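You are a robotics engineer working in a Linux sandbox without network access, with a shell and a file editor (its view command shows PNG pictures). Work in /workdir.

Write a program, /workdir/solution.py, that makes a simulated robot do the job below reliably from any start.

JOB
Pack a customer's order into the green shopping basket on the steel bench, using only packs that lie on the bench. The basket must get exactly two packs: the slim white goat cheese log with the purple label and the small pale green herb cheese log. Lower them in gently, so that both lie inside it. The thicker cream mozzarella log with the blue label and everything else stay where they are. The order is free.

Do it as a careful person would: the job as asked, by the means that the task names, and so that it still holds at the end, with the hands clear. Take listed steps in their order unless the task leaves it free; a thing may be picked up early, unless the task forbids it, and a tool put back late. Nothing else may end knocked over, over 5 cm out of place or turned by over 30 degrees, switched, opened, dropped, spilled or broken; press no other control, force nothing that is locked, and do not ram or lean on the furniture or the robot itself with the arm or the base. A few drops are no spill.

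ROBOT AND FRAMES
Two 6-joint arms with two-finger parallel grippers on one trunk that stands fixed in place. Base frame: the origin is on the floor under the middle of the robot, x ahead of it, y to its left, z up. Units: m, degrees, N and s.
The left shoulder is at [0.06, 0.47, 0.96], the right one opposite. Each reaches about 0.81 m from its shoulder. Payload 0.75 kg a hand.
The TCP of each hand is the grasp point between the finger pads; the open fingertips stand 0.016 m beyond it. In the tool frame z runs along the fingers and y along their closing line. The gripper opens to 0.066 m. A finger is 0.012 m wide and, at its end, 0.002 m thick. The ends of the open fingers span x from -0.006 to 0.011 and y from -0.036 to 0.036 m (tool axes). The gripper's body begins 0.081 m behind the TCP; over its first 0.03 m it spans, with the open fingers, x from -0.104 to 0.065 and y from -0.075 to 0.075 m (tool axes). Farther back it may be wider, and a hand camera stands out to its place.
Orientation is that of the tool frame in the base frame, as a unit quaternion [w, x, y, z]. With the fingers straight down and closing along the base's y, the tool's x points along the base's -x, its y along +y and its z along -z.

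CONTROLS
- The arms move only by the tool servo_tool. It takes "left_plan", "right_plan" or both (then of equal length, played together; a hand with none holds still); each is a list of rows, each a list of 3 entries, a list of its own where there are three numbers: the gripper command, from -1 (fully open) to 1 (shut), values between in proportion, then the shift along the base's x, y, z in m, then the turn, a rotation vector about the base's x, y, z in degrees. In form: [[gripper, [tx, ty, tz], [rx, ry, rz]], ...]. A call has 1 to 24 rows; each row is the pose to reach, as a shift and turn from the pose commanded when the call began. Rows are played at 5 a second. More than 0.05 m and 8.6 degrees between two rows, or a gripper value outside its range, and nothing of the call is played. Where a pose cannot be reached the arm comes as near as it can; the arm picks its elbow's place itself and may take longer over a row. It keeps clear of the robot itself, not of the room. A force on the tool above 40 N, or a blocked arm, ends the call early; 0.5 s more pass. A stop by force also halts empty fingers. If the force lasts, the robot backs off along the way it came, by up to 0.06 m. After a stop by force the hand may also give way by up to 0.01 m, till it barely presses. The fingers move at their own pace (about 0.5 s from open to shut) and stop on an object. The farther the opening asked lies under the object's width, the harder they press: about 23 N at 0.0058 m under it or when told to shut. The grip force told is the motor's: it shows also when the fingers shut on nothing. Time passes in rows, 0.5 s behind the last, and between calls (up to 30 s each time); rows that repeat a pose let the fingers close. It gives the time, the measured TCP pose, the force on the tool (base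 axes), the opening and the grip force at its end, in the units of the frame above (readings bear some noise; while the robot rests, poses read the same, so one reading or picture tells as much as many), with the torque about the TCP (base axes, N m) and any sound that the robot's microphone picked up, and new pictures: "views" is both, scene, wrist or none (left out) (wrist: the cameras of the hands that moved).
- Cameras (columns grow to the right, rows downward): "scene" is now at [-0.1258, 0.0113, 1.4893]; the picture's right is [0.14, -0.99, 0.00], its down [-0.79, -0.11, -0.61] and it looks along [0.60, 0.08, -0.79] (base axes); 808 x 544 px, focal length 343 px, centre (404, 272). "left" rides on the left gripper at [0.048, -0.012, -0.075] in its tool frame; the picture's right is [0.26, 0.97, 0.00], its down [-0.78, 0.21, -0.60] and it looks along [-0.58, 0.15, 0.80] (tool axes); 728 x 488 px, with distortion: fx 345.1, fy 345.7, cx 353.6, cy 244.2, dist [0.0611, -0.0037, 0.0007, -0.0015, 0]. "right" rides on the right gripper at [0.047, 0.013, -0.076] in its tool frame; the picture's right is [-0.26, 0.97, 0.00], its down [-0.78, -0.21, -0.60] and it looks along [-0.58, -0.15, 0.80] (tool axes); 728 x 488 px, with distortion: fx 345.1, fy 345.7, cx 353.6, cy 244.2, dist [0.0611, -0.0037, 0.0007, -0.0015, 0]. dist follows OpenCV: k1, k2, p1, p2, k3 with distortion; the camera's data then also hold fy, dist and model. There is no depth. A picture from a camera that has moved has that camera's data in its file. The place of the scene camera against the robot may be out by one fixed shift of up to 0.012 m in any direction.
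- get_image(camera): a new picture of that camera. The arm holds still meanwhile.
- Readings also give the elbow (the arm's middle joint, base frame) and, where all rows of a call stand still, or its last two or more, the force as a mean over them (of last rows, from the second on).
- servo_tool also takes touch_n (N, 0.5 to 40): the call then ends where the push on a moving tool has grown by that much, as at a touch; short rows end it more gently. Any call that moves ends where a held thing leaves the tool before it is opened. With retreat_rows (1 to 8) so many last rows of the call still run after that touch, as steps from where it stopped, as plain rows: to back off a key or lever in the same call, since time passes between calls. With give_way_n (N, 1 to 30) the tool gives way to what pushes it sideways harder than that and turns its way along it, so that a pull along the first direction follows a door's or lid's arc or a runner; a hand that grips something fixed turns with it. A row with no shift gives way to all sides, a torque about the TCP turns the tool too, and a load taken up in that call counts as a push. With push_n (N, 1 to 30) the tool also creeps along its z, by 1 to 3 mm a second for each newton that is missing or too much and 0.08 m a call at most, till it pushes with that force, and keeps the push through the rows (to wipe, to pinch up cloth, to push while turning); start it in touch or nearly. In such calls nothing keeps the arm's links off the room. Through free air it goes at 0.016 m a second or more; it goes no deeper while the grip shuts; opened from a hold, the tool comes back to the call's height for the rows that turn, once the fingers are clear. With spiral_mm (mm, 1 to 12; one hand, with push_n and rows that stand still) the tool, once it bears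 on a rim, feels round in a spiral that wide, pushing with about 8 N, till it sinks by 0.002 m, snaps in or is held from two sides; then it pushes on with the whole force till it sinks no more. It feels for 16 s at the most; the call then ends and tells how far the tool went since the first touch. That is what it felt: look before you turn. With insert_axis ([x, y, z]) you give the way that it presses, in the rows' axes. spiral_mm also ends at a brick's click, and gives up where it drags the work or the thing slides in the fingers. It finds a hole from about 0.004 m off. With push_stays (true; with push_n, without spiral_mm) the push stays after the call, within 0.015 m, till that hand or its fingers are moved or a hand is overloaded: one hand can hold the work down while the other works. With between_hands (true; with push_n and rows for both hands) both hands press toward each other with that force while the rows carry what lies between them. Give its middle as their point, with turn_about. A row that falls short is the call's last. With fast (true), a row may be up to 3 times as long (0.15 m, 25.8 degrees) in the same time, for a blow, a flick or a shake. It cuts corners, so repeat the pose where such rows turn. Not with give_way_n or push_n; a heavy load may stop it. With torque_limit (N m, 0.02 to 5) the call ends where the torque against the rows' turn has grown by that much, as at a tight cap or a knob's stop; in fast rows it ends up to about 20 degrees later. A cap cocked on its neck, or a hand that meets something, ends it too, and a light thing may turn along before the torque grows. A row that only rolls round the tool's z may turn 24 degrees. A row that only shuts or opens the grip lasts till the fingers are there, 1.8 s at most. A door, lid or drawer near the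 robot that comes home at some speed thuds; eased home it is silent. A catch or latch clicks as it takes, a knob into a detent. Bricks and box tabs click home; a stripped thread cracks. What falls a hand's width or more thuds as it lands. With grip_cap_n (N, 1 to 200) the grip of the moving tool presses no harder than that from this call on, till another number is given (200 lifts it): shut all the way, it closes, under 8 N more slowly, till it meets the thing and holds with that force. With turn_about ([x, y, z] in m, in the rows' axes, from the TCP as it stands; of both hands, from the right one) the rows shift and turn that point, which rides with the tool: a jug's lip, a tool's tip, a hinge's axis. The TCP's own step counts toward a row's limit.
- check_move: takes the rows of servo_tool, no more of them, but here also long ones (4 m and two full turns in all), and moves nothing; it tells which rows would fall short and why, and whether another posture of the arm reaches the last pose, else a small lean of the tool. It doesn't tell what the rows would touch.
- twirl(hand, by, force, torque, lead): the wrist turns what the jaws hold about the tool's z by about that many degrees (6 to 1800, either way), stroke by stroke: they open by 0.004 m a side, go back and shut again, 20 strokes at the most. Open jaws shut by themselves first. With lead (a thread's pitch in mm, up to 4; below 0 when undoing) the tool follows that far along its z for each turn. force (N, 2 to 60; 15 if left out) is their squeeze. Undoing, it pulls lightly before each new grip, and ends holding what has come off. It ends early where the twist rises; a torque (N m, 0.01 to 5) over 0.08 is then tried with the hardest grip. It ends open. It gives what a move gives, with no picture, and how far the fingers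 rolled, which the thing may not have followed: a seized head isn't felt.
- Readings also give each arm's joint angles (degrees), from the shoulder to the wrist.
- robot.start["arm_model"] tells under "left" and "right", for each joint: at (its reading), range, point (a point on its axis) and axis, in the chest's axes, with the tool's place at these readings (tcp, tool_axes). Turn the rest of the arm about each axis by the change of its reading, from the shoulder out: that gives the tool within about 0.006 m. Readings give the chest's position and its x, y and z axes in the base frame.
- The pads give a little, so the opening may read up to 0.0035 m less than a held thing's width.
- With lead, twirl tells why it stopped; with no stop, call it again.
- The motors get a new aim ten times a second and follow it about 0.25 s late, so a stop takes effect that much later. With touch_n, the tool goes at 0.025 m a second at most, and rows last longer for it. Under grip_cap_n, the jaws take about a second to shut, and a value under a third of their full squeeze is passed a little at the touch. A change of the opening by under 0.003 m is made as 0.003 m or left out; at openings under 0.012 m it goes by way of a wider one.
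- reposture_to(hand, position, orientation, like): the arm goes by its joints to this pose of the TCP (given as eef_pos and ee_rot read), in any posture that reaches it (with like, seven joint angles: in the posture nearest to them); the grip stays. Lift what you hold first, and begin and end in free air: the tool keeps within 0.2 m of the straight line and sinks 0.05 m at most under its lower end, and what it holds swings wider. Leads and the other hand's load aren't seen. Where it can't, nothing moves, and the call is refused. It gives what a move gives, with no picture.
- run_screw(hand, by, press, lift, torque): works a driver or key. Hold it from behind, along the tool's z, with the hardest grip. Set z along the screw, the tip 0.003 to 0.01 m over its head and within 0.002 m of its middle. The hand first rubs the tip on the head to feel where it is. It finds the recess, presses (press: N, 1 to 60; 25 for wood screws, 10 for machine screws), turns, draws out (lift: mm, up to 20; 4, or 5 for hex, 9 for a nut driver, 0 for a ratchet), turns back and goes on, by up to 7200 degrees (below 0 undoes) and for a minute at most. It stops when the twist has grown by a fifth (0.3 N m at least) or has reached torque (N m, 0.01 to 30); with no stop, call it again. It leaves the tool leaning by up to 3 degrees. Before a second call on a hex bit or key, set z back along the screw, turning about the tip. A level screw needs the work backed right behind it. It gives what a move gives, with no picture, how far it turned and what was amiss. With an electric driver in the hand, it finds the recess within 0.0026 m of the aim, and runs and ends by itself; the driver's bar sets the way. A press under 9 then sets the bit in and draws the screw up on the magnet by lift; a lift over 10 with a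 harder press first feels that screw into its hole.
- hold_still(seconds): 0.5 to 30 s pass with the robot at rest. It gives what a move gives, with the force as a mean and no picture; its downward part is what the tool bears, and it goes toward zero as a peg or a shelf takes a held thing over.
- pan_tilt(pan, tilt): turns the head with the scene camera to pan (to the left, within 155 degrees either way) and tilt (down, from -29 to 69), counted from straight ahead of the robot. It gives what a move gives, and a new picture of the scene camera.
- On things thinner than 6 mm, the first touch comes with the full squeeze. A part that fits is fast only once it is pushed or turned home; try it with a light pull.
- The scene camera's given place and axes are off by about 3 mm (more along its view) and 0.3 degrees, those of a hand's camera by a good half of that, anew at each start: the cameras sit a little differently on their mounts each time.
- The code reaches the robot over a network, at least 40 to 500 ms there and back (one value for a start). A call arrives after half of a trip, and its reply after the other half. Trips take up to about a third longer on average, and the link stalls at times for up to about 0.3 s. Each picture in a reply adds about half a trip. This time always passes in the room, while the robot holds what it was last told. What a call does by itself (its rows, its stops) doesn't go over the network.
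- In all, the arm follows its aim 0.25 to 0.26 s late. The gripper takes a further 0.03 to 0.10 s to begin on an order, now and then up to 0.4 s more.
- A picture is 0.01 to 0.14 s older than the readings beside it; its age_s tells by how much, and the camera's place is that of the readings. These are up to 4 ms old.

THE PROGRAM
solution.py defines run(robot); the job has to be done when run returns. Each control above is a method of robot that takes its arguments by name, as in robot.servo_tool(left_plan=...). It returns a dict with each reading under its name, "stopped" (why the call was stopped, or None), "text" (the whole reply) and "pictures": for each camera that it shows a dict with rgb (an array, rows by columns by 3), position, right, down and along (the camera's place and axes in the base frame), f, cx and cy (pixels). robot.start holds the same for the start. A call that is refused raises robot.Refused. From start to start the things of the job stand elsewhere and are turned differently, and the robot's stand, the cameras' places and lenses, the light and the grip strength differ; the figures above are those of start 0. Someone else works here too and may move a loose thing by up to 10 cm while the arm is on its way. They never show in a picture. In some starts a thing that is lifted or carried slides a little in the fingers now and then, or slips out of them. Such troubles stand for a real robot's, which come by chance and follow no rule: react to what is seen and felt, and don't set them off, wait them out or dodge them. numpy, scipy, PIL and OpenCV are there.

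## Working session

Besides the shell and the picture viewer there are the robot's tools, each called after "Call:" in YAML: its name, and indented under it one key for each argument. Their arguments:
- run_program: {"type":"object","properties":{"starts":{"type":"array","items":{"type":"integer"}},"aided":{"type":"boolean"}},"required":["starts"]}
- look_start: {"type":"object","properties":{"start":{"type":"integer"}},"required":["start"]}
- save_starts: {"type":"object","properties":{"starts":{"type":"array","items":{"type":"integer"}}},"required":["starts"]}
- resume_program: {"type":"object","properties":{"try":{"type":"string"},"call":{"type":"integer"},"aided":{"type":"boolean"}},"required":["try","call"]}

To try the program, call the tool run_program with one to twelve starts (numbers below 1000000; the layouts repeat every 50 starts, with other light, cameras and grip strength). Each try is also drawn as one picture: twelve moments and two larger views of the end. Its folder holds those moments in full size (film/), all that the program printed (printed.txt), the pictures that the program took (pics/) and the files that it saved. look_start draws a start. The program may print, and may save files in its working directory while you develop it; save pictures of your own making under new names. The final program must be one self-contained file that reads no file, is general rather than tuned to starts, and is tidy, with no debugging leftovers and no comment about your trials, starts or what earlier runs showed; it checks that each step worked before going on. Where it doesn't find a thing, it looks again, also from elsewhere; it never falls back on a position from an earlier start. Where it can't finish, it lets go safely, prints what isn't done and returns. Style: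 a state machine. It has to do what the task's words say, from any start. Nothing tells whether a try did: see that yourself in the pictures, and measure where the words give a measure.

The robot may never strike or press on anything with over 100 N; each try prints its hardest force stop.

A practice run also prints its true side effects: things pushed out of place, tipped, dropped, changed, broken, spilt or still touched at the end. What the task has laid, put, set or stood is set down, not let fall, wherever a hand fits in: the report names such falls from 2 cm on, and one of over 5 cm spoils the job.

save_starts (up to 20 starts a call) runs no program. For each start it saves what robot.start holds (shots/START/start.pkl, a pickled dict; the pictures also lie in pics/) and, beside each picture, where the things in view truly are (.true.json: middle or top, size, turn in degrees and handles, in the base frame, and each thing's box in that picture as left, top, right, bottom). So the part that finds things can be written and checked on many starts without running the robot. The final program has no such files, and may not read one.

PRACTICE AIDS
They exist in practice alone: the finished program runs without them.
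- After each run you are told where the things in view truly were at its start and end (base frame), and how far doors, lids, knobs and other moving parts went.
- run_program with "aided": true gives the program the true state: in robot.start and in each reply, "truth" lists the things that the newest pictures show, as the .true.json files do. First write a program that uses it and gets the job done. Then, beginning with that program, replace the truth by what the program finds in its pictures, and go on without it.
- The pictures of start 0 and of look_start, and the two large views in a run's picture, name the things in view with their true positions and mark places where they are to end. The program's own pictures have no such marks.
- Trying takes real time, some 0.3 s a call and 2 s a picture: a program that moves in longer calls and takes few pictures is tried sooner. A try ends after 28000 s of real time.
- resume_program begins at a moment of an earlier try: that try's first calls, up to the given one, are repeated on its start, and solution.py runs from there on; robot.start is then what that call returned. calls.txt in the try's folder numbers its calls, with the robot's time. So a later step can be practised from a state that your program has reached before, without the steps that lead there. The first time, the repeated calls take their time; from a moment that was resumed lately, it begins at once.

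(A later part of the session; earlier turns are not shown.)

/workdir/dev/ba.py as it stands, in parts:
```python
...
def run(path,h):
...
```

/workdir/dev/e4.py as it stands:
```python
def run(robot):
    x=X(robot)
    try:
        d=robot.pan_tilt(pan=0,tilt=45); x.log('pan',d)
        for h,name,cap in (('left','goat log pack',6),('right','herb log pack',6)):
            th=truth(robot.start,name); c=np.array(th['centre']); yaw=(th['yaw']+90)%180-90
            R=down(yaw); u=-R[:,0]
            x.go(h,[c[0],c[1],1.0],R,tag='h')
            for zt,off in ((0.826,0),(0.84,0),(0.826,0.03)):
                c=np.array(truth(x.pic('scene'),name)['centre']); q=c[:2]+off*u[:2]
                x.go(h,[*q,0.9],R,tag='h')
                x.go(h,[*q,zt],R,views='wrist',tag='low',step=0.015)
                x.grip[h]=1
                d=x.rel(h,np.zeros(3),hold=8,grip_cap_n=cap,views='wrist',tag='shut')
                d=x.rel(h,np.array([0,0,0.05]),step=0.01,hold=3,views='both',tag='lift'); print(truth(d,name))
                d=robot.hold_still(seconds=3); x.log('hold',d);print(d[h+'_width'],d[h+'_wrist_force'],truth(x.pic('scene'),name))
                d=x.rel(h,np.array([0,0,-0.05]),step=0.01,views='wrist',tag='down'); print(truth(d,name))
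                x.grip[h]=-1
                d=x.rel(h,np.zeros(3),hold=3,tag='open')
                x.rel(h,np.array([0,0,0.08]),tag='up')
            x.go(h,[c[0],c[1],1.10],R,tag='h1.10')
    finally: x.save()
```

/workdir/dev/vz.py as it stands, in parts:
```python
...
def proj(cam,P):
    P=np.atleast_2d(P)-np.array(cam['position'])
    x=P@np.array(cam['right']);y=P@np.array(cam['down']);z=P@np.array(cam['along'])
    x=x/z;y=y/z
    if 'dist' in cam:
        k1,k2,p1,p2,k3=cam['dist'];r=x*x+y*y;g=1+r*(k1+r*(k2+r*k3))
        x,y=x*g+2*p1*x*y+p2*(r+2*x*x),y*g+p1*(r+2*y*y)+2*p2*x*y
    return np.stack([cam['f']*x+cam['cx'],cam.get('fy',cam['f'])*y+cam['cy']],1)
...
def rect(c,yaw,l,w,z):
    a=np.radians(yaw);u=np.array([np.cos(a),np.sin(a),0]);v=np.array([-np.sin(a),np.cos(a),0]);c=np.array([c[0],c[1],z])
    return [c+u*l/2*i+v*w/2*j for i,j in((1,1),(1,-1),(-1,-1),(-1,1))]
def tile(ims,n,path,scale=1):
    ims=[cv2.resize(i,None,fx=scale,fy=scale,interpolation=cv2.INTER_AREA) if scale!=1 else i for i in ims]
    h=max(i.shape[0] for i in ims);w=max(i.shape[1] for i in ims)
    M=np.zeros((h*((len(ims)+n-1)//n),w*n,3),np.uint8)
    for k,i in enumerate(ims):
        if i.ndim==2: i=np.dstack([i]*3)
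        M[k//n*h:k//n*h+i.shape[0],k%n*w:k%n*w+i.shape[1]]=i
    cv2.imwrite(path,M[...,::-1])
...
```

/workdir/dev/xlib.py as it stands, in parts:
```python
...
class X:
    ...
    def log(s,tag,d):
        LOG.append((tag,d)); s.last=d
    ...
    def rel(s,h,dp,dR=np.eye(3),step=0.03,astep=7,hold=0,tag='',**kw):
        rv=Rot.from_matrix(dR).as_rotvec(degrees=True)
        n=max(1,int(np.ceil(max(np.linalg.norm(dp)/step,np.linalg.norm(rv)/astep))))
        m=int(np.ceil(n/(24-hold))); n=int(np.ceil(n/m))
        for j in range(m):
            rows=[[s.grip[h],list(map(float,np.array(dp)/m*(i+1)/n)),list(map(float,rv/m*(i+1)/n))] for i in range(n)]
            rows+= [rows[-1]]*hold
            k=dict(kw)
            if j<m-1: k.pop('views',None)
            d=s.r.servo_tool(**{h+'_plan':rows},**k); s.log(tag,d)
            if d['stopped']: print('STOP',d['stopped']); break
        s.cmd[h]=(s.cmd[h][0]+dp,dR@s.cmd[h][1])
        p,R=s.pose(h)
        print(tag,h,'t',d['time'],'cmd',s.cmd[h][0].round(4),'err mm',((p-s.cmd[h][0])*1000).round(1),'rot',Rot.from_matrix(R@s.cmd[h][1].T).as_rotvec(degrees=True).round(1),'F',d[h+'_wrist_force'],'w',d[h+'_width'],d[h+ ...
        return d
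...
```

Call:
run_program:
  starts: [0]
  aided: true

```text
start 0: the program ran to its end; ended at 113 s after 65 calls; force stops 0; side effects: none; picture: runs/005_start0/film.png
truly, at the start (base frame, m): goat log pack middle [0.38, 0.35, 0.821], turned -73.0 degrees; shopping basket middle [0.528, -0.031, 0.915], turned -179.0 degrees; herb log pack middle [0.436, -0.387, 0.821], turned -34.0 degrees; mozzarella log pack middle [0.49, -0.49, 0.825], turned 0.0 degrees
truly, at the end (base frame, m): goat log pack middle [0.375, 0.35, 0.821], turned -69.0 degrees; shopping basket middle [0.528, -0.031, 0.915], turned -179.0 degrees; herb log pack middle [0.437, -0.387, 0.821], turned -35.0 degrees; mozzarella log pack middle [0.49, -0.49, 0.825], turned 0.0 degrees; tub lid middle [0.675, -0.3, 0.885], turned -90.0 degrees; tub lid middle [0.67, -0.43, 0.851], turned -90.0 degrees; expired brined feta tub middle [0.675, -0.3, 0.843], turned -90.0 degrees; herb feta tub middle [0.67, -0.43, 0.826], turned -90.0 degrees; shopping basket right handle middle [0.366, -0.034, 1.034], turned to 90.0 degrees (shut 90.0, open -12.0); tub lid middle [0.68, -0.56, 0.86], turned -80.0 degrees; grated parmesan tub middle [0.68, -0.56, 0.831], turned -80.0 degrees; fresh cut baby swiss wedge middle [0.678, 0.391, 0.818], turned -80.0 degrees; fresh cut alpine reserve wedge middle [0.682, 0.219, 0.816], turned 100.0 degrees; shopping basket left handle middle [0.69, -0.031, 1.034], turned to 90.0 degrees (shut 90.0, open -12.0); spare price tag middle [0.66, 0.52, 0.801], turned -90.0 degrees; tub lid middle [0.67, -0.7, 0.858], turned -90.0 degrees
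truly, parts that move: shopping basket right handle turns from 90 (shut) to -12 (open) degrees: 90 at the start, 90 to 90 on the way, 90 at the end; deli scale tare button slides from 0 (shut) to 2 (open) mm: -0 at the start, -0 to -0 on the way, -0 at the end; shopping basket left handle turns from 90 (shut) to -12 (open) degrees: 90 at the start, 90 to 90 on the way, 90 at the end
, 'yaw': -33.0, 'tilt': 2, 'foot_top_z': [0.832, 0.877]}
down right t 90.4 cmd [ 0.436 -0.386  0.84 ] err mm [-2.3 -0.3  2.3] rot [-0.5 -0.3 -0.1] F [3.8, 1.4, 5.0] w 0.0484 4.8 [12.9, 17.5, 0.0, 110.9, -0.7, 51.5, 47.4]
{'name': 'herb log pack', 'centre': [0.436, -0.387, 0.822], 'size': [0.13, 0.05, 0.042], 'yaw': -33.0, 'tilt': 1, 'foot_top_z': [0.8, 0.844]}
open right t 92.5 cmd [ 0.436 -0.386  0.84 ] err mm [-2.3 -0.2  2. ] rot [-0.5 -0.3 -0.1] F [2.3, 1.1, -0.1] w 0.0659 0.0 [12.9, 17.5, 0.0, 110.9, -0.7, 51.4, 47.3]
up right t 93.7 cmd [ 0.436 -0.386  0.92 ] err mm [ -6.3  -1.6 -14. ] rot [-1.1  1.8 -0.1] F [-0.2, -0.8, -8.5] w 0.0659 0.0 [12.9, 11.5, 0.0, 105.5, -0.7, 65.0, 47.3]
h right t 94.8 cmd [ 0.4609 -0.4038  0.9   ] err mm [-7.1  0.6  0.4] rot [-0.7  0.3  0. ] F [-14.9, -1.8, 0.2] w 0.0659 0.1 [9.9, 14.6, 0.0, 102.1, -0.7, 63.8, 44.2]
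low right t 96.3 cmd [ 0.4609 -0.4038  0.826 ] err mm [-0.9  1.3  3.4] rot [-0.5 -0.6  0.1] F [4.0, 0.7, 5.7] w 0.0659 0.1 [9.8, 22.3, 0.0, 106.0, -0.6, 51.3, 44.1]
shut right t 100.0 cmd [ 0.4609 -0.4038  0.826 ] err mm [-1.8  0.7  0.8] rot [-0.6 -0.3  0.1] F [3.9, 0.7, 5.4] w 0.0484 5.0 [9.8, 22.6, 0.0, 106.2, -0.8, 51.1, 44.1]
lift right t 102.2 cmd [ 0.4609 -0.4038  0.876 ] err mm [ -9.1  -0.8 -15.7] rot [-1.   2.1  0. ] F [-2.3, -0.8, -11.5] w 0.0484 4.5 [9.8, 19.1, 0.0, 104.1, -0.8, 59.1, 44.1]
{'name': 'herb log pack', 'centre': [0.429, -0.389, 0.84], 'size': [0.13, 0.05, 0.042], 'yaw': -34.0, 'tilt': 32, 'foot_top_z': [0.788, 0.893]}
0.0484 [1.4, 0.8, -8.3] {'name': 'herb log pack', 'centre': [0.431, -0.389, 0.841], 'size': [0.13, 0.05, 0.042], 'yaw': -34.0, 'tilt': 33, 'foot_top_z': [0.788, 0.895]}
down right t 107.5 cmd [ 0.4609 -0.4038  0.826 ] err mm [-1.2  0.1  2.5] rot [-0.6 -0.3  0.2] F [3.6, 1.5, 5.0] w 0.0484 4.7 [9.7, 22.4, 0.0, 106.0, -0.7, 51.4, 44.0]
{'name': 'herb log pack', 'centre': [0.437, -0.387, 0.821], 'size': [0.13, 0.05, 0.042], 'yaw': -35.0, 'tilt': 1, 'foot_top_z': [0.8, 0.843]}
open right t 110.0 cmd [ 0.4609 -0.4038  0.826 ] err mm [-1.  -0.2  2.3] rot [-0.7 -0.4  0.2] F [-5.1, -1.7, -0.9] w 0.0659 0.1 [9.7, 22.4, 0.0, 106.0, -1.0, 51.4, 44.1]
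up right t 111.2 cmd [ 0.4609 -0.4038  0.906 ] err mm [ -6.4  -0.3 -17.7] rot [-0.7  1.9  0.1] F [-2.1, -1.4, -9.1] w 0.0659 0.1 [9.7, 16.6, 0.0, 101.7, -0.5, 63.7, 43.7]
h1.10 right t 113.2 cmd [ 0.436 -0.387  1.1  ] err mm [  2.3  -1.7 -16.3] rot [-0.9  1.8  0.3] F [1.1, -0.9, -8.7] w 0.0659 0.0 [12.4, 7.0, 0.0, 76.8, -0.5, 98.3, 46.1]
```

```bash
cd /workdir; grep -E "^(shut|lift|0\.|\{)" runs/005_start0/printed.txt | sed -E "s/'name': //; s/'size': \[[^]]*\], //; s/rot \[[^]]*\]//; s/\[[^]]*\]$//; s/'//g" | cut -c1-140 | head -24
cat > /tmp/v.py <<'E'
import sys; sys.path.insert(0,'/workdir/dev')
from vz import *
L=pickle.load(open('runs/005_start0/log.pkl','rb'))
ims=[]
for t,d in L:
    if t in('low','shut','lift') and d['pictures']:
        for c in('left','right'):
            if c in d['pictures']: ims.append(d['pictures'][c]['rgb'])
tile(ims[:12],3,'/tmp/a.png',0.55)
E
python3 /tmp/v.py
```

```text
shut left t 10.7 cmd [0.38  0.35  0.826] err mm [-0.9 -0.6  1.5]  F [-1.4, -0.1, 5.6] w 0.0507 6.0 
lift left t 13.0 cmd [0.38  0.35  0.876] err mm [ -8.3   2.  -14.2]  F [-0.1, 0.3, -13.3] w 0.0503 4.9 
{goat log pack, centre: [0.371, 0.353, 0.856], yaw: -72.0, tilt: 2, foot_top_z: [0.833, 0.878]}
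0.0503 [1.9, -1.8, -11.9] {goat log pack, centre: [0.372, 0.352, 0.857], yaw: -72.0, tilt: 2, foot_top_z: [0.835, 0.879]}
{goat log pack, centre: [0.377, 0.351, 0.822], yaw: -72.0, tilt: 1, foot_top_z: [0.8, 0.845]}
shut left t 27.2 cmd [0.377 0.351 0.84 ] err mm [-2.7  1.1  2.2]  F [2.8, -1.2, 5.4] w 0.0503 4.5 
lift left t 29.5 cmd [0.377 0.351 0.89 ] err mm [ -8.    2.8 -13.7]  F [-0.7, -0.2, -12.3] w 0.0503 4.8 
{goat log pack, centre: [0.369, 0.352, 0.855], yaw: -70.0, tilt: 3, foot_top_z: [0.83, 0.88]}
0.0503 [2.4, -2.4, -11.4] {goat log pack, centre: [0.37, 0.352, 0.857], yaw: -70.0, tilt: 3, foot_top_z: [0.832, 0.881]}
{goat log pack, centre: [0.377, 0.35, 0.821], yaw: -69.0, tilt: 1, foot_top_z: [0.8, 0.843]}
shut left t 43.8 cmd [0.3858 0.3213 0.826 ] err mm [-1.  -0.4  2.2]  F [4.9, -1.6, 8.3] w 0.0499 6.9 
lift left t 46.0 cmd [0.3858 0.3213 0.876 ] err mm [ -7.5   3.4 -12.8]  F [-0.7, 0.0, -11.8] w 0.0499 6.5 
{goat log pack, centre: [0.367, 0.352, 0.842], yaw: -68.0, tilt: 28, foot_top_z: [0.788, 0.896]}
0.0499 [2.4, -1.8, -9.7] {goat log pack, centre: [0.368, 0.351, 0.843], yaw: -68.0, tilt: 29, foot_top_z: [0.787, 0.899]}
{goat log pack, centre: [0.375, 0.35, 0.821], yaw: -69.0, tilt: 0, foot_top_z: [0.8, 0.843]}
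shut right t 65.0 cmd [ 0.436 -0.387  0.826] err mm [-0.8 -0.3  0.7]  F [2.9, -0.5, 5.4] w 0.0484 4.9 
lift right t 67.3 cmd [ 0.436 -0.387  0.876] err mm [ -9.4  -1.3 -15.4]  F [-2.5, 0.2, -12.5] w 0.0484 4.5 
{herb log pack, centre: [0.427, -0.388, 0.855], yaw: -34.0, tilt: 2, foot_top_z: [0.832, 0.878]}
0.0484 [2.2, 1.9, -9.8] {herb log pack, centre: [0.428, -0.388, 0.856], yaw: -34.0, tilt: 2, foot_top_z: [0.834, 0.879]}
{herb log pack, centre: [0.435, -0.386, 0.824], yaw: -34.0, tilt: 1, foot_top_z: [0.802, 0.846]}
shut right t 82.8 cmd [ 0.436 -0.386  0.84 ] err mm [-2.1 -0.1  1.9]  F [-2.3, -0.8, 4.3] w 0.0488 5.1 
lift right t 85.0 cmd [ 0.436 -0.386  0.89 ] err mm [ -8.5  -1.8 -16.1]  F [-1.3, 0.2, -10.9] w 0.0484 4.7 
{herb log pack, centre: [0.429, -0.389, 0.853], yaw: -33.0, tilt: 2, foot_top_z: [0.83, 0.876]}
0.0484 [1.6, 0.4, -10.8] {herb log pack, centre: [0.43, -0.389, 0.854], yaw: -33.0, tilt: 2, foot_top_z: [0.832, 0.877]}
```

View /tmp/a.png

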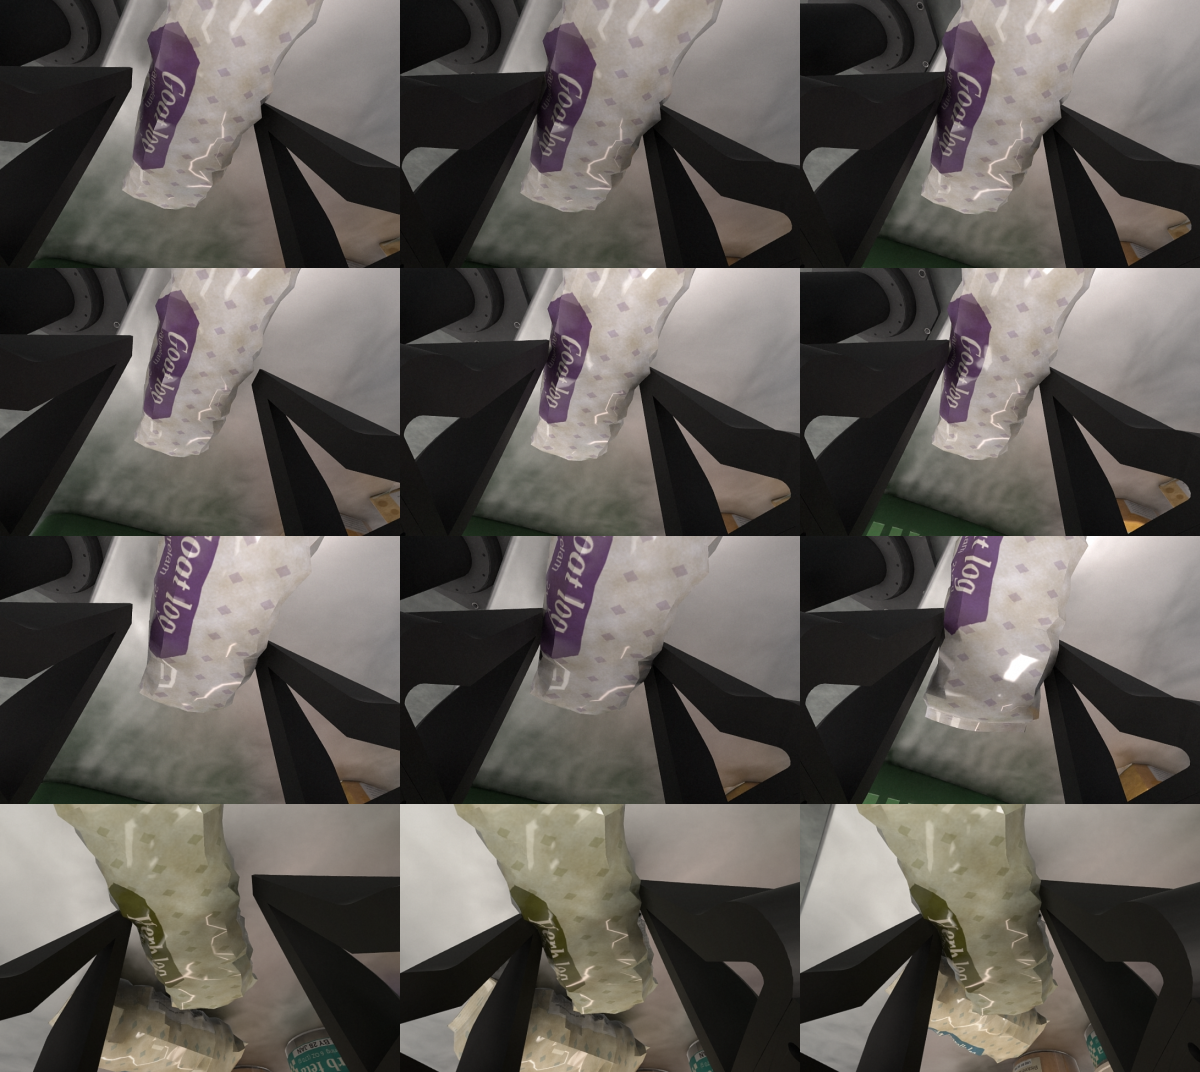

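```bash
cd /workdir; sed -i "s/'goat log pack',6/'goat log pack',11/; s/'herb log pack',6/'herb log pack',18/; s/((0.826,0),(0.84,0),(0.826,0.03))/((0.846,0),(0.851,0),(0.835,0.01),(0.835,0.02),(0.835,0.03))/" dev/e4.py
sed -i "s/        print(tag,h,/        LOGP(tag,h,/" dev/xlib.py; cat >> dev/xlib.py <<'E'
def LOGP(*a): print(*a,file=open('moves.txt','a'))
E
sed -i "s/print(truth(d,name))/pass/; s/print(d\[h+'_width'\],d\[h+'_wrist_force'\],truth(x.pic('scene'),name))/t=truth(x.pic('scene'),name);print(h,zt,off,d[h+'_width'],d[h+'_gripper_force'],d[h+'_eef_pos'],t['centre'],t['tilt'])/" dev/e4.py
cat dev/xlib.py dev/e4.py > solution.py
```

```text
(no output)
```

Call:
run_program:
  starts: [0]
  aided: true

```text
start 0: the program ran to its end; ended at 180 s after 105 calls; force stops 2, the hardest at 40 N; side effects: none; picture: runs/006_start0/film.png
truly, at the start (base frame, m): goat log pack middle [0.38, 0.35, 0.821], turned -73.0 degrees; shopping basket middle [0.528, -0.031, 0.915], turned -179.0 degrees; herb log pack middle [0.436, -0.387, 0.821], turned -34.0 degrees; mozzarella log pack middle [0.49, -0.49, 0.825], turned 0.0 degrees
truly, at the end (base frame, m): goat log pack middle [0.372, 0.261, 0.821], turned -69.0 degrees; shopping basket middle [0.528, -0.031, 0.915], turned -179.0 degrees; herb log pack middle [0.415, -0.418, 0.819], turned -18.0 degrees; shopping basket right handle middle [0.366, -0.034, 1.034], turned to 90.0 degrees (shut 90.0, open -12.0); mozzarella log pack middle [0.49, -0.495, 0.825], turned 3.0 degrees; tub lid middle [0.675, -0.3, 0.885], turned -90.0 degrees; tub lid middle [0.67, -0.43, 0.851], turned -90.0 degrees; herb feta tub middle [0.67, -0.43, 0.826], turned -90.0 degrees; expired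 brined feta tub middle [0.675, -0.3, 0.843], turned -90.0 degrees; tub lid middle [0.68, -0.56, 0.86], turned -80.0 degrees; fresh cut alpine reserve wedge middle [0.682, 0.219, 0.816], turned 100.0 degrees; grated parmesan tub middle [0.68, -0.56, 0.831], turned -80.0 degrees; fresh cut baby swiss wedge middle [0.678, 0.391, 0.818], turned -80.0 degrees; shopping basket left handle middle [0.69, -0.031, 1.034], turned to 90.0 degrees (shut 90.0, open -12.0); tub lid middle [0.67, -0.7, 0.858], turned -90.0 degrees
truly, parts that move: shopping basket right handle turns from 90 (shut) to -12 (open) degrees: 90 at the start, 90 to 90 on the way, 90 at the end; shopping basket left handle turns from 90 (shut) to -12 (open) degrees: 90 at the start, 90 to 90 on the way, 90 at the end; deli scale tare button slides from 0 (shut) to 2 (open) mm: -0 at the start, -0 to -0 on the way, -0 at the end
STOP stopped in row 4 (left hand): the held thing left the tool; the commanded pose is now the measured one
left 0.846 0 0.0 18.2 [0.3737, 0.3516, 0.87] [0.389, 0.296, 0.821] 0
left 0.851 0 0.0499 11.0 [0.3795, 0.2716, 0.8603] [0.38, 0.268, 0.855] 2
left 0.835 0.01 0.048 11.2 [0.3785, 0.2615, 0.8453] [0.376, 0.269, 0.851] 4
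left 0.835 0.02 0.048 10.3 [0.3778, 0.2499, 0.844] [0.371, 0.267, 0.85] 3
left 0.835 0.03 0.0476 10.8 [0.3756, 0.2397, 0.8442] [0.364, 0.269, 0.842] 27
STOP stopped in row 5 (right hand): the held thing left the tool; the commanded pose is now the measured one
right 0.846 0 0.0 17.6 [0.4283, -0.3893, 0.8733] [0.43, -0.389, 0.821] 1
STOP stopped in row 5 (right hand): the force on the tool passed its limit at 40 N (the readings are from after the stop); the commanded pose is now the measured one
right 0.851 0 0.0 1.3 [0.4269, -0.4037, 0.8992] [0.425, -0.403, 0.82] 1
STOP stopped in row 5 (right hand): the held thing left the tool; the commanded pose is now the measured one
right 0.835 0.01 0.0 0.0 [0.4333, -0.4085, 0.8735] [0.424, -0.399, 0.82] 1
STOP stopped in row 5 (right hand): the force on the tool passed its limit at 40 N (the readings are from after the stop); the commanded pose is now the measured one
right 0.835 0.02 0.0 15.2 [0.439, -0.4293, 0.8934] [0.415, -0.418, 0.819] 1
right 0.835 0.03 0.0 0.1 [0.4483, -0.4332, 0.8926] [0.415, -0.418, 0.819] 1
```

```bash
cd /workdir; cat > /tmp/v.py <<'E'
import sys; sys.path.insert(0,'/workdir/dev')
from vz import *
L=pickle.load(open('runs/006_start0/log.pkl','rb'))
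ims=[];last=None
for i,(t,d) in enumerate(L):
    if t=='low':
        for c,n in(('left','goat log pack'),('right','herb log pack')):
            if c in d['pictures']:
                ims.append(d['pictures'][c]['rgb']);print(i,[(x['centre'],x['size'],x['yaw'],x['tilt'],x['foot_top_z']) for x in d['truth'] if x['name']==n])
tile(ims,5,'/tmp/a.png',0.45)
E
python3 /tmp/v.py
```

```text
5 [([0.391, 0.295, 0.821], [0.15, 0.05, 0.042], -73.0, 0, [0.8, 0.842])]
15 [([0.39, 0.267, 0.821], [0.15, 0.05, 0.042], -73.0, 0, [0.8, 0.842])]
25 [([0.386, 0.265, 0.821], [0.15, 0.05, 0.042], -71.0, 0, [0.8, 0.842])]
35 [([0.382, 0.264, 0.821], [0.15, 0.05, 0.042], -68.0, 0, [0.8, 0.842])]
45 [([0.378, 0.262, 0.821], [0.15, 0.05, 0.042], -68.0, 0, [0.8, 0.842])]
57 [([0.436, -0.387, 0.821], [0.13, 0.05, 0.042], -34.0, 0, [0.8, 0.842])]
67 [([0.425, -0.403, 0.82], [0.13, 0.05, 0.042], -30.0, 1, [0.799, 0.841])]
77 [([0.425, -0.403, 0.82], [0.13, 0.05, 0.042], -30.0, 1, [0.799, 0.841])]
87 [([0.414, -0.42, 0.819], [0.13, 0.05, 0.042], -20.0, 1, [0.798, 0.841])]
97 [([0.415, -0.418, 0.819], [0.13, 0.05, 0.042], -19.0, 1, [0.798, 0.841])]
```

View /tmp/a.png

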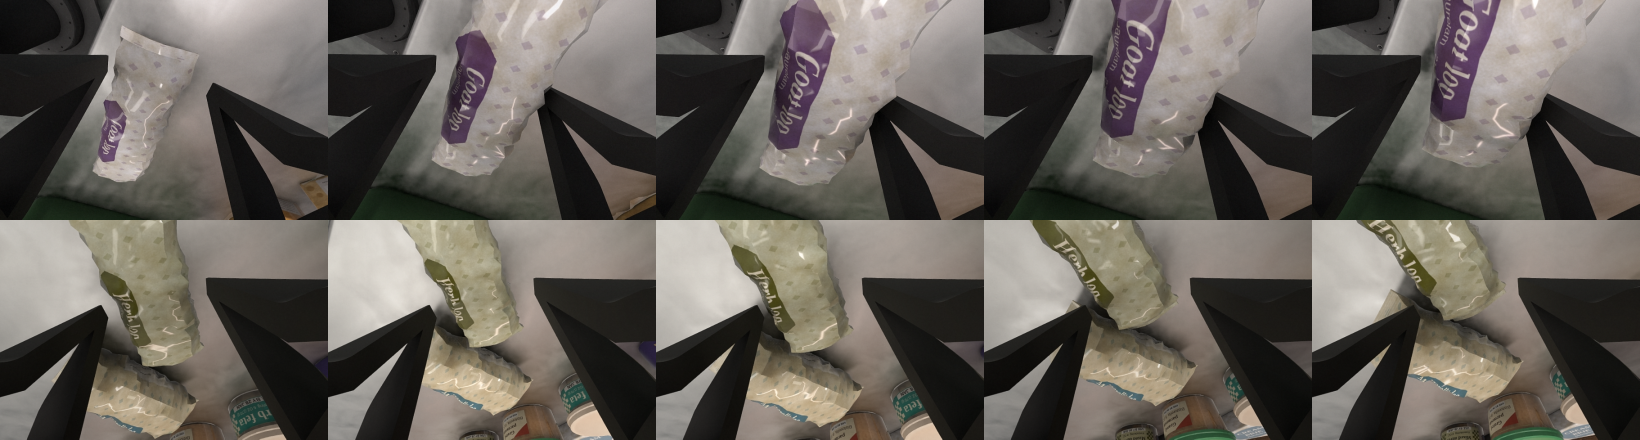

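```bash
cd /workdir; cat > /tmp/v.py <<'E'
import sys; sys.path.insert(0,'/workdir/dev')
from vz import *
from scipy.optimize import least_squares
np.set_printoptions(precision=1,suppress=True,linewidth=200)
D=[]
for s in range(20):
    d=pickle.load(open(f'shots/{s}/start.pkl','rb'));cam=d['pictures']['scene']
    for t in json.load(open(f'shots/{s}/pics/000_scene.true.json'))['things']:
        if 'box' not in t: continue
        if t['name']=='tub lid' and t['size'][0]==t['size'][1]:
            a=np.linspace(0,6.283,60);P=np.vstack([np.c_[t['centre'][0]+t['size'][0]/2*np.cos(a),t['centre'][1]+t['size'][0]/2*np.sin(a),a*0+z] for z in t['foot_top_z']])
        elif 'tag' in t['name']: P=np.array(rect(t['centre'],t['yaw'],*t['size'][:2],0.801))
        else: continue
        D.append((s,cam,P,np.array(t['box'])+0.0,t['name']))
def res(x):
    o=[]
    for s,cam,P,b,n in D:
        q=proj(cam,P-x[:3]);o.append(np.r_[q.min(0),q.max(0)]-b+np.array([-1,-1,1,1])*x[3])
    return np.array(o)
r=least_squares(lambda x:res(x).ravel(),np.zeros(4),loss='soft_l1');print('shift mm',r.x*[1000,1000,1000,1])
for d,a,b in zip(D,res(np.r_[0,0,0,r.x[3]]),res(r.x)): print(d[0],d[4][:5],((a[:2]+a[2:])/2),((b[:2]+b[2:])/2),end=' ; ')
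E
python3 /tmp/v.py
```

```text
shift mm [-0.2 -1.4 -9.8 -0.2]
1 tub l [-0.6  4.3] [0.4 1.2] ; 1 tub l [-0.7  4.9] [0.7 1.8] ; 1 spare [2.9 2.5] [ 0.9 -0.3] ; 2 tub l [0.7 5. ] [2.  1.9] ; 2 tub l [0.9 4.6] [1.8 1.6] ; 2 tub l [-0.   5.4] [1.8 2.3] ; 3 tub l [-1.4  4.9] [-0.5  1.7] ; 3 tub l [-1.6  4.7] [-0.2  1.5] ; 3 spare [0.4 6.4] [-1.8  3.4] ; 4 tub l [-2.6  1.4] [-2.  -1.5] ; 5 tub l [-3.1  1.9] [-1.8 -0.7] ; 5 tub l [-2.4  1.6] [-1.5 -1.1] ; 5 tub l [-3.2  1.7] [-1.5 -1. ] ; 6 tub l [-0.7  1.2] [ 0.1 -1.2] ; 6 tub l [-0.7  0.7] [-0.3 -1.7] ; 7 tub l [-2.1  0.4] [-1.2 -2.3] ; 7 tub l [-2.5  0.3] [-1.2 -2.4] ; 7 spare [1.9 2.6] [0.2 0.1] ; 8 tub l [0.6 3.9] [1. 1.] ; 8 tub l [-0.   4.2] [0.8 1.3] ; 8 spare [4.6 5.3] [1.9 2.7] ; 10 tub l [0.5 1.2] [ 0.9 -1.6] ; 10 tub l [0.6 1.6] [ 1.4 -1.3] ; 11 tub l [-4.5  1.5] [-3.6 -1.2] ; 11 tub l [-5.3  1.5] [-3.9 -1.3] ; 11 spare [-0.3  0.3] [-2.  -2.3] ; 12 tub l [0.8 1. ] [ 1.3 -2. ] ; 13 tub l [0.8 2.9] [ 1.7 -0.1] ; 13 tub l [1.3 2.3] [ 1.9 -0.7] ; 13 tub l [0.2 2.4] [ 1.5 -0.6] ; 15 tub l [-0.9  2.5] [-0.2 -0.4] ; 15 tub l [-0.9  3. ] [0.2 0. ] ; 15 spare [-0.2  4.1] [-2.2  1.3] ; 16 tub l [1.3 3.6] [1.7 0.6] ; 17 tub l [-1.1  1.9] [-0.2 -1. ] ; 17 tub l [-1.5  1.7] [-0.2 -1.3] ; 17 spare [2.3 1.6] [ 0.5 -1.1] ; 18 tub l [-1.5  3.7] [-0.8  0.5] ; 18 tub l [-2.5  3.6] [-1.4  0.4] ; 18 spare [5.2 3.2] [2.9 0.2] ; 19 tub l [-2.   3.7] [-0.7  1.1] ; 19 tub l [-1.  3.] [-0.1  0.3] ; 19 tub l [-2.3  3.5] [-0.6  0.8] ; 
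```

```bash
cd /workdir; cat > /tmp/v.py <<'E'
import sys,io,contextlib; sys.path.insert(0,'/workdir/dev')
from ba import *
for path in ('runs/003_start10','runs/003_start4'):
    with contextlib.redirect_stdout(io.StringIO()): x,cams=run(path,'right')
    L=pickle.load(open(path+'/log.pkl','rb'));h='right';M=L[0][1]['arm_model'][h]
    V=[d for t,d in L if h in d['pictures'] and t!='start']
    idx=[0,1,3,4,5,6]
    def fk(q):
        R=np.eye(3);t=np.zeros(3)
        for i in idx:
            r=Rot.from_rotvec(np.array(M['axis'][i])*(q[i]-M['at'][i]),degrees=True).as_matrix();p=np.array(M['point'][i])+[0,0,0.96]
            t=t+R@(p-r@p);R=R@r
        return R,t
    use=[0,1,2,3,4,5,6,7,8,9,12,13,14,15,18,19,20,21,22]
    def res(v,show=False):
        o=[];dq=np.zeros(7);dq[idx]=v[:6];G=Rot.from_rotvec(v[6:9],degrees=True).as_matrix()
        for i in use:
            q=np.array(V[i][h+'_joint angles']);R0,t0=fk(q);R1,t1=fk(q+dq);dR=R1@R0.T;c=cams[i]['position']
            P=dR@(c-t0)+t1;P=G@(P-[.4,-.4,1.2])*(1+v[12]/100)+[.4,-.4,1.2]+v[9:12]/1000
            e=Rot.from_matrix(Rot.from_rotvec(x[i,:3]).as_matrix()@(G@dR).T).as_rotvec(degrees=True);ep=(c+x[i,3:]-P)*1000
            o.append(np.r_[e/0.2,ep/1.0])
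            tcp=np.array(V[i][h+'_eef_pos'])
            if show: print(i,e,ep,'tcp err',(dR@(tcp-t0)+t1-tcp)*1000)
        return np.r_[np.ravel(o),v[6:9]/0.5,v[9:12]/10,v[12]/2,v[:6]/5]
    r=least_squares(res,np.zeros(13));print(r.x);res(r.x,True)
E
python3 /tmp/v.py
```

```text
[ 2.2  0.7 -0.1 -7.3 -0.3  1.7  0.2 -0.6 -0.  -3.5  1.1  3.8 -0.8]
0 [-0.  -0.2  0. ] [ 0.4 -0.4 -0.1] tcp err [  2.4 -15.1  -0.9]
1 [-0.  -0.2  0.1] [ 0.   0.1 -0.2] tcp err [  2.1 -16.2  -0.7]
2 [-0.  -0.2  0.1] [-0.1  0.3 -0.3] tcp err [  1.8 -15.7  -0.7]
3 [ 0.  -0.2  0.2] [-0.4  0.5 -0.7] tcp err [  1.7 -11.9  -1.3]
4 [-0.  -0.2  0.1] [-0.2  0.5 -0.3] tcp err [  1.9 -14.5  -1. ]
5 [-0.1 -0.2  0.1] [ 0.2  0.1 -0.2] tcp err [  2.3 -15.   -1. ]
6 [-0.  -0.1  0.1] [ 0.2 -0.3  0.4] tcp err [  2.7 -12.4  -1.7]
7 [-0. -0.  0.] [-0.5 -0.2 -0.3] tcp err [ -0.  -12.2  -1.9]
8 [-0.  -0.1  0.1] [ 0.3 -0.1  1.1] tcp err [  4.7 -11.5  -1.9]
9 [-0.1 -0.1  0.1] [-0.5 -0.5  0.8] tcp err [  4.8 -11.5  -1.7]
12 [-0.1  0.1  0. ] [-0.8 -0.5  0.2] tcp err [ 0.6 -9.5 -2.5]
13 [-0. -0.  0.] [ 0.  -0.4  0.1] tcp err [ 0.5 -9.5 -2.8]
14 [ 0.1 -0.1 -0. ] [ 0.2  0.7 -0.5] tcp err [ 0.5 -9.5 -3. ]
15 [0.4 0.1 0. ] [ 0.3 -0.  -1. ] tcp err [ 0.5 -9.4 -3. ]
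18 [ 0.1 -0.1 -0. ] [ 0.1  0.3 -0.7] tcp err [ 0.9 -8.6 -3.1]
19 [ 0.1 -0.1 -0. ] [1.3 0.2 3. ] tcp err [ 6.8 -5.9 -2.6]
20 [-1.1  1.5 -0.4] [ 0.4  0.5 -3.8] tcp err [ 3.7 -0.2 -3.8]
21 [ 0.4  0.  -0.4] [-1.3 -0.6  2.9] tcp err [ 3.6 -0.1 -3.7]
22 [-0.1 -0.1 -0.1] [ 0.2 -0.1 -0.3] tcp err [ -1.5 -14.4  -1.2]
[ 0.9 -0.1  0.1 -4.3 -2.2  2.1  0.6  0.2 -0.  -4.5  1.   1.2 -1.1]
0 [ 0. -0. -0.] [-0.4 -0.1  0.3] tcp err [  6.2 -10.8   0.8]
1 [-0.  -0.1 -0.1] [-0.3  0.2  0.2] tcp err [  6.4 -11.4   0.7]
2 [-0.  -0.  -0.1] [-0.1  0.1  0.5] tcp err [  6.6 -11.1   0.9]
3 [-0.1 -0.1 -0.1] [ 0.   0.3 -0.2] tcp err [ 7.  -8.8  0.9]
4 [-0.1 -0.1 -0.1] [-0.3  0.1 -0.1] tcp err [  6.7 -10.4   0.7]
5 [-0. -0. -0.] [-0.4  0.1  0.1] tcp err [  6.4 -10.9   0.8]
6 [-0. -0. -0.] [-0.2  0.1  0.1] tcp err [ 6.7 -9.7  1. ]
7 [-0. -0. -0.] [-0.5 -0.1  0.1] tcp err [  4.4 -10.7   1. ]
8 [-0.1  0.  -0. ] [0.2 0.2 0.4] tcp err [ 8.3 -8.3  0.9]
9 [-0.   0.  -0.1] [-0.8  1.   0.1] tcp err [ 8.3 -8.2  1. ]
12 [-0.1  0.1  0. ] [-1.4  0.7 -0.5] tcp err [ 4.6 -9.5  1.3]
13 [-0.   0.1 -0. ] [-0.4 -0.1 -0.3] tcp err [ 4.6 -9.5  1.2]
14 [0.1 0.  0. ] [ 1.1 -0.7 -0. ] tcp err [ 4.5 -9.5  1.1]
15 [0.2 0.1 0.2] [ 2.5 -0.1 -1. ] tcp err [ 4.5 -9.5  0.9]
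18 [-0.  0.  0.] [ 0.8 -0.1 -0.4] tcp err [ 4.6 -9.   1. ]
19 [-0.  0. -0.] [ 0.3 -0.1  0.6] tcp err [ 9.7 -3.4  1.3]
20 [ 0.1 -0.2  0. ] [ 0.7 -0.9  1.2] tcp err [8.4 1.1 1.4]
21 [-0.1 -0.   0.1] [-0.5 -0.6 -1.3] tcp err [8.2 1.2 1.4]
22 [-0. -0. -0.] [-0.3  0.1  0.4] tcp err [  3.1 -11.8   0.7]
```

```bash
cd /workdir; cat > /tmp/v.py <<'E'
import sys; sys.path.insert(0,'/workdir/dev')
from vz import *
ims=[]
for c,half in (('left',100),('scene',50)):
  A=[];B=[]
  for s in (0,1,2,4,5,7,8,9,12,13,15,16,17,18,19,3):
    d=pickle.load(open(f'shots/{s}/start.pkl','rb'));rgb=d['pictures'][c]['rgb']
    t=[t for t in json.load(open(f'shots/{s}/pics/000_{c}.true.json'))['things'] if 'goat' in t['name']][0]
    if 'box' not in t: continue
    b=t['box'];cc=((b[0]+b[2])/2,(b[1]+b[3])/2)
    g=np.log(rgb.astype(np.float32).mean(2)+20)
    sg=1.2 if c=='left' else 0.8
    e=np.abs(cv2.GaussianBlur(g,(0,0),sg)-cv2.GaussianBlur(g,(0,0),sg*2))
    e=cv2.GaussianBlur(e,(0,0),sg*1.2)
    v=(np.clip(np.log(e/0.001)/np.log(30),0,1)*255).astype(np.uint8)
    cr=lambda im:cv2.resize(cv2.getRectSubPix(im,(2*half,2*half),cc),(200,200))
    A.append(cr(rgb));B.append(cr(cv2.applyColorMap(v,cv2.COLORMAP_VIRIDIS)[...,::-1].copy()))
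  ims+=A[:8]+B[:8]+(A[8:16]+B[8:16] if c=='left' else [])
tile(ims,8,'/tmp/a.png')
E
python3 /tmp/v.py
```

```text
(no output)
```

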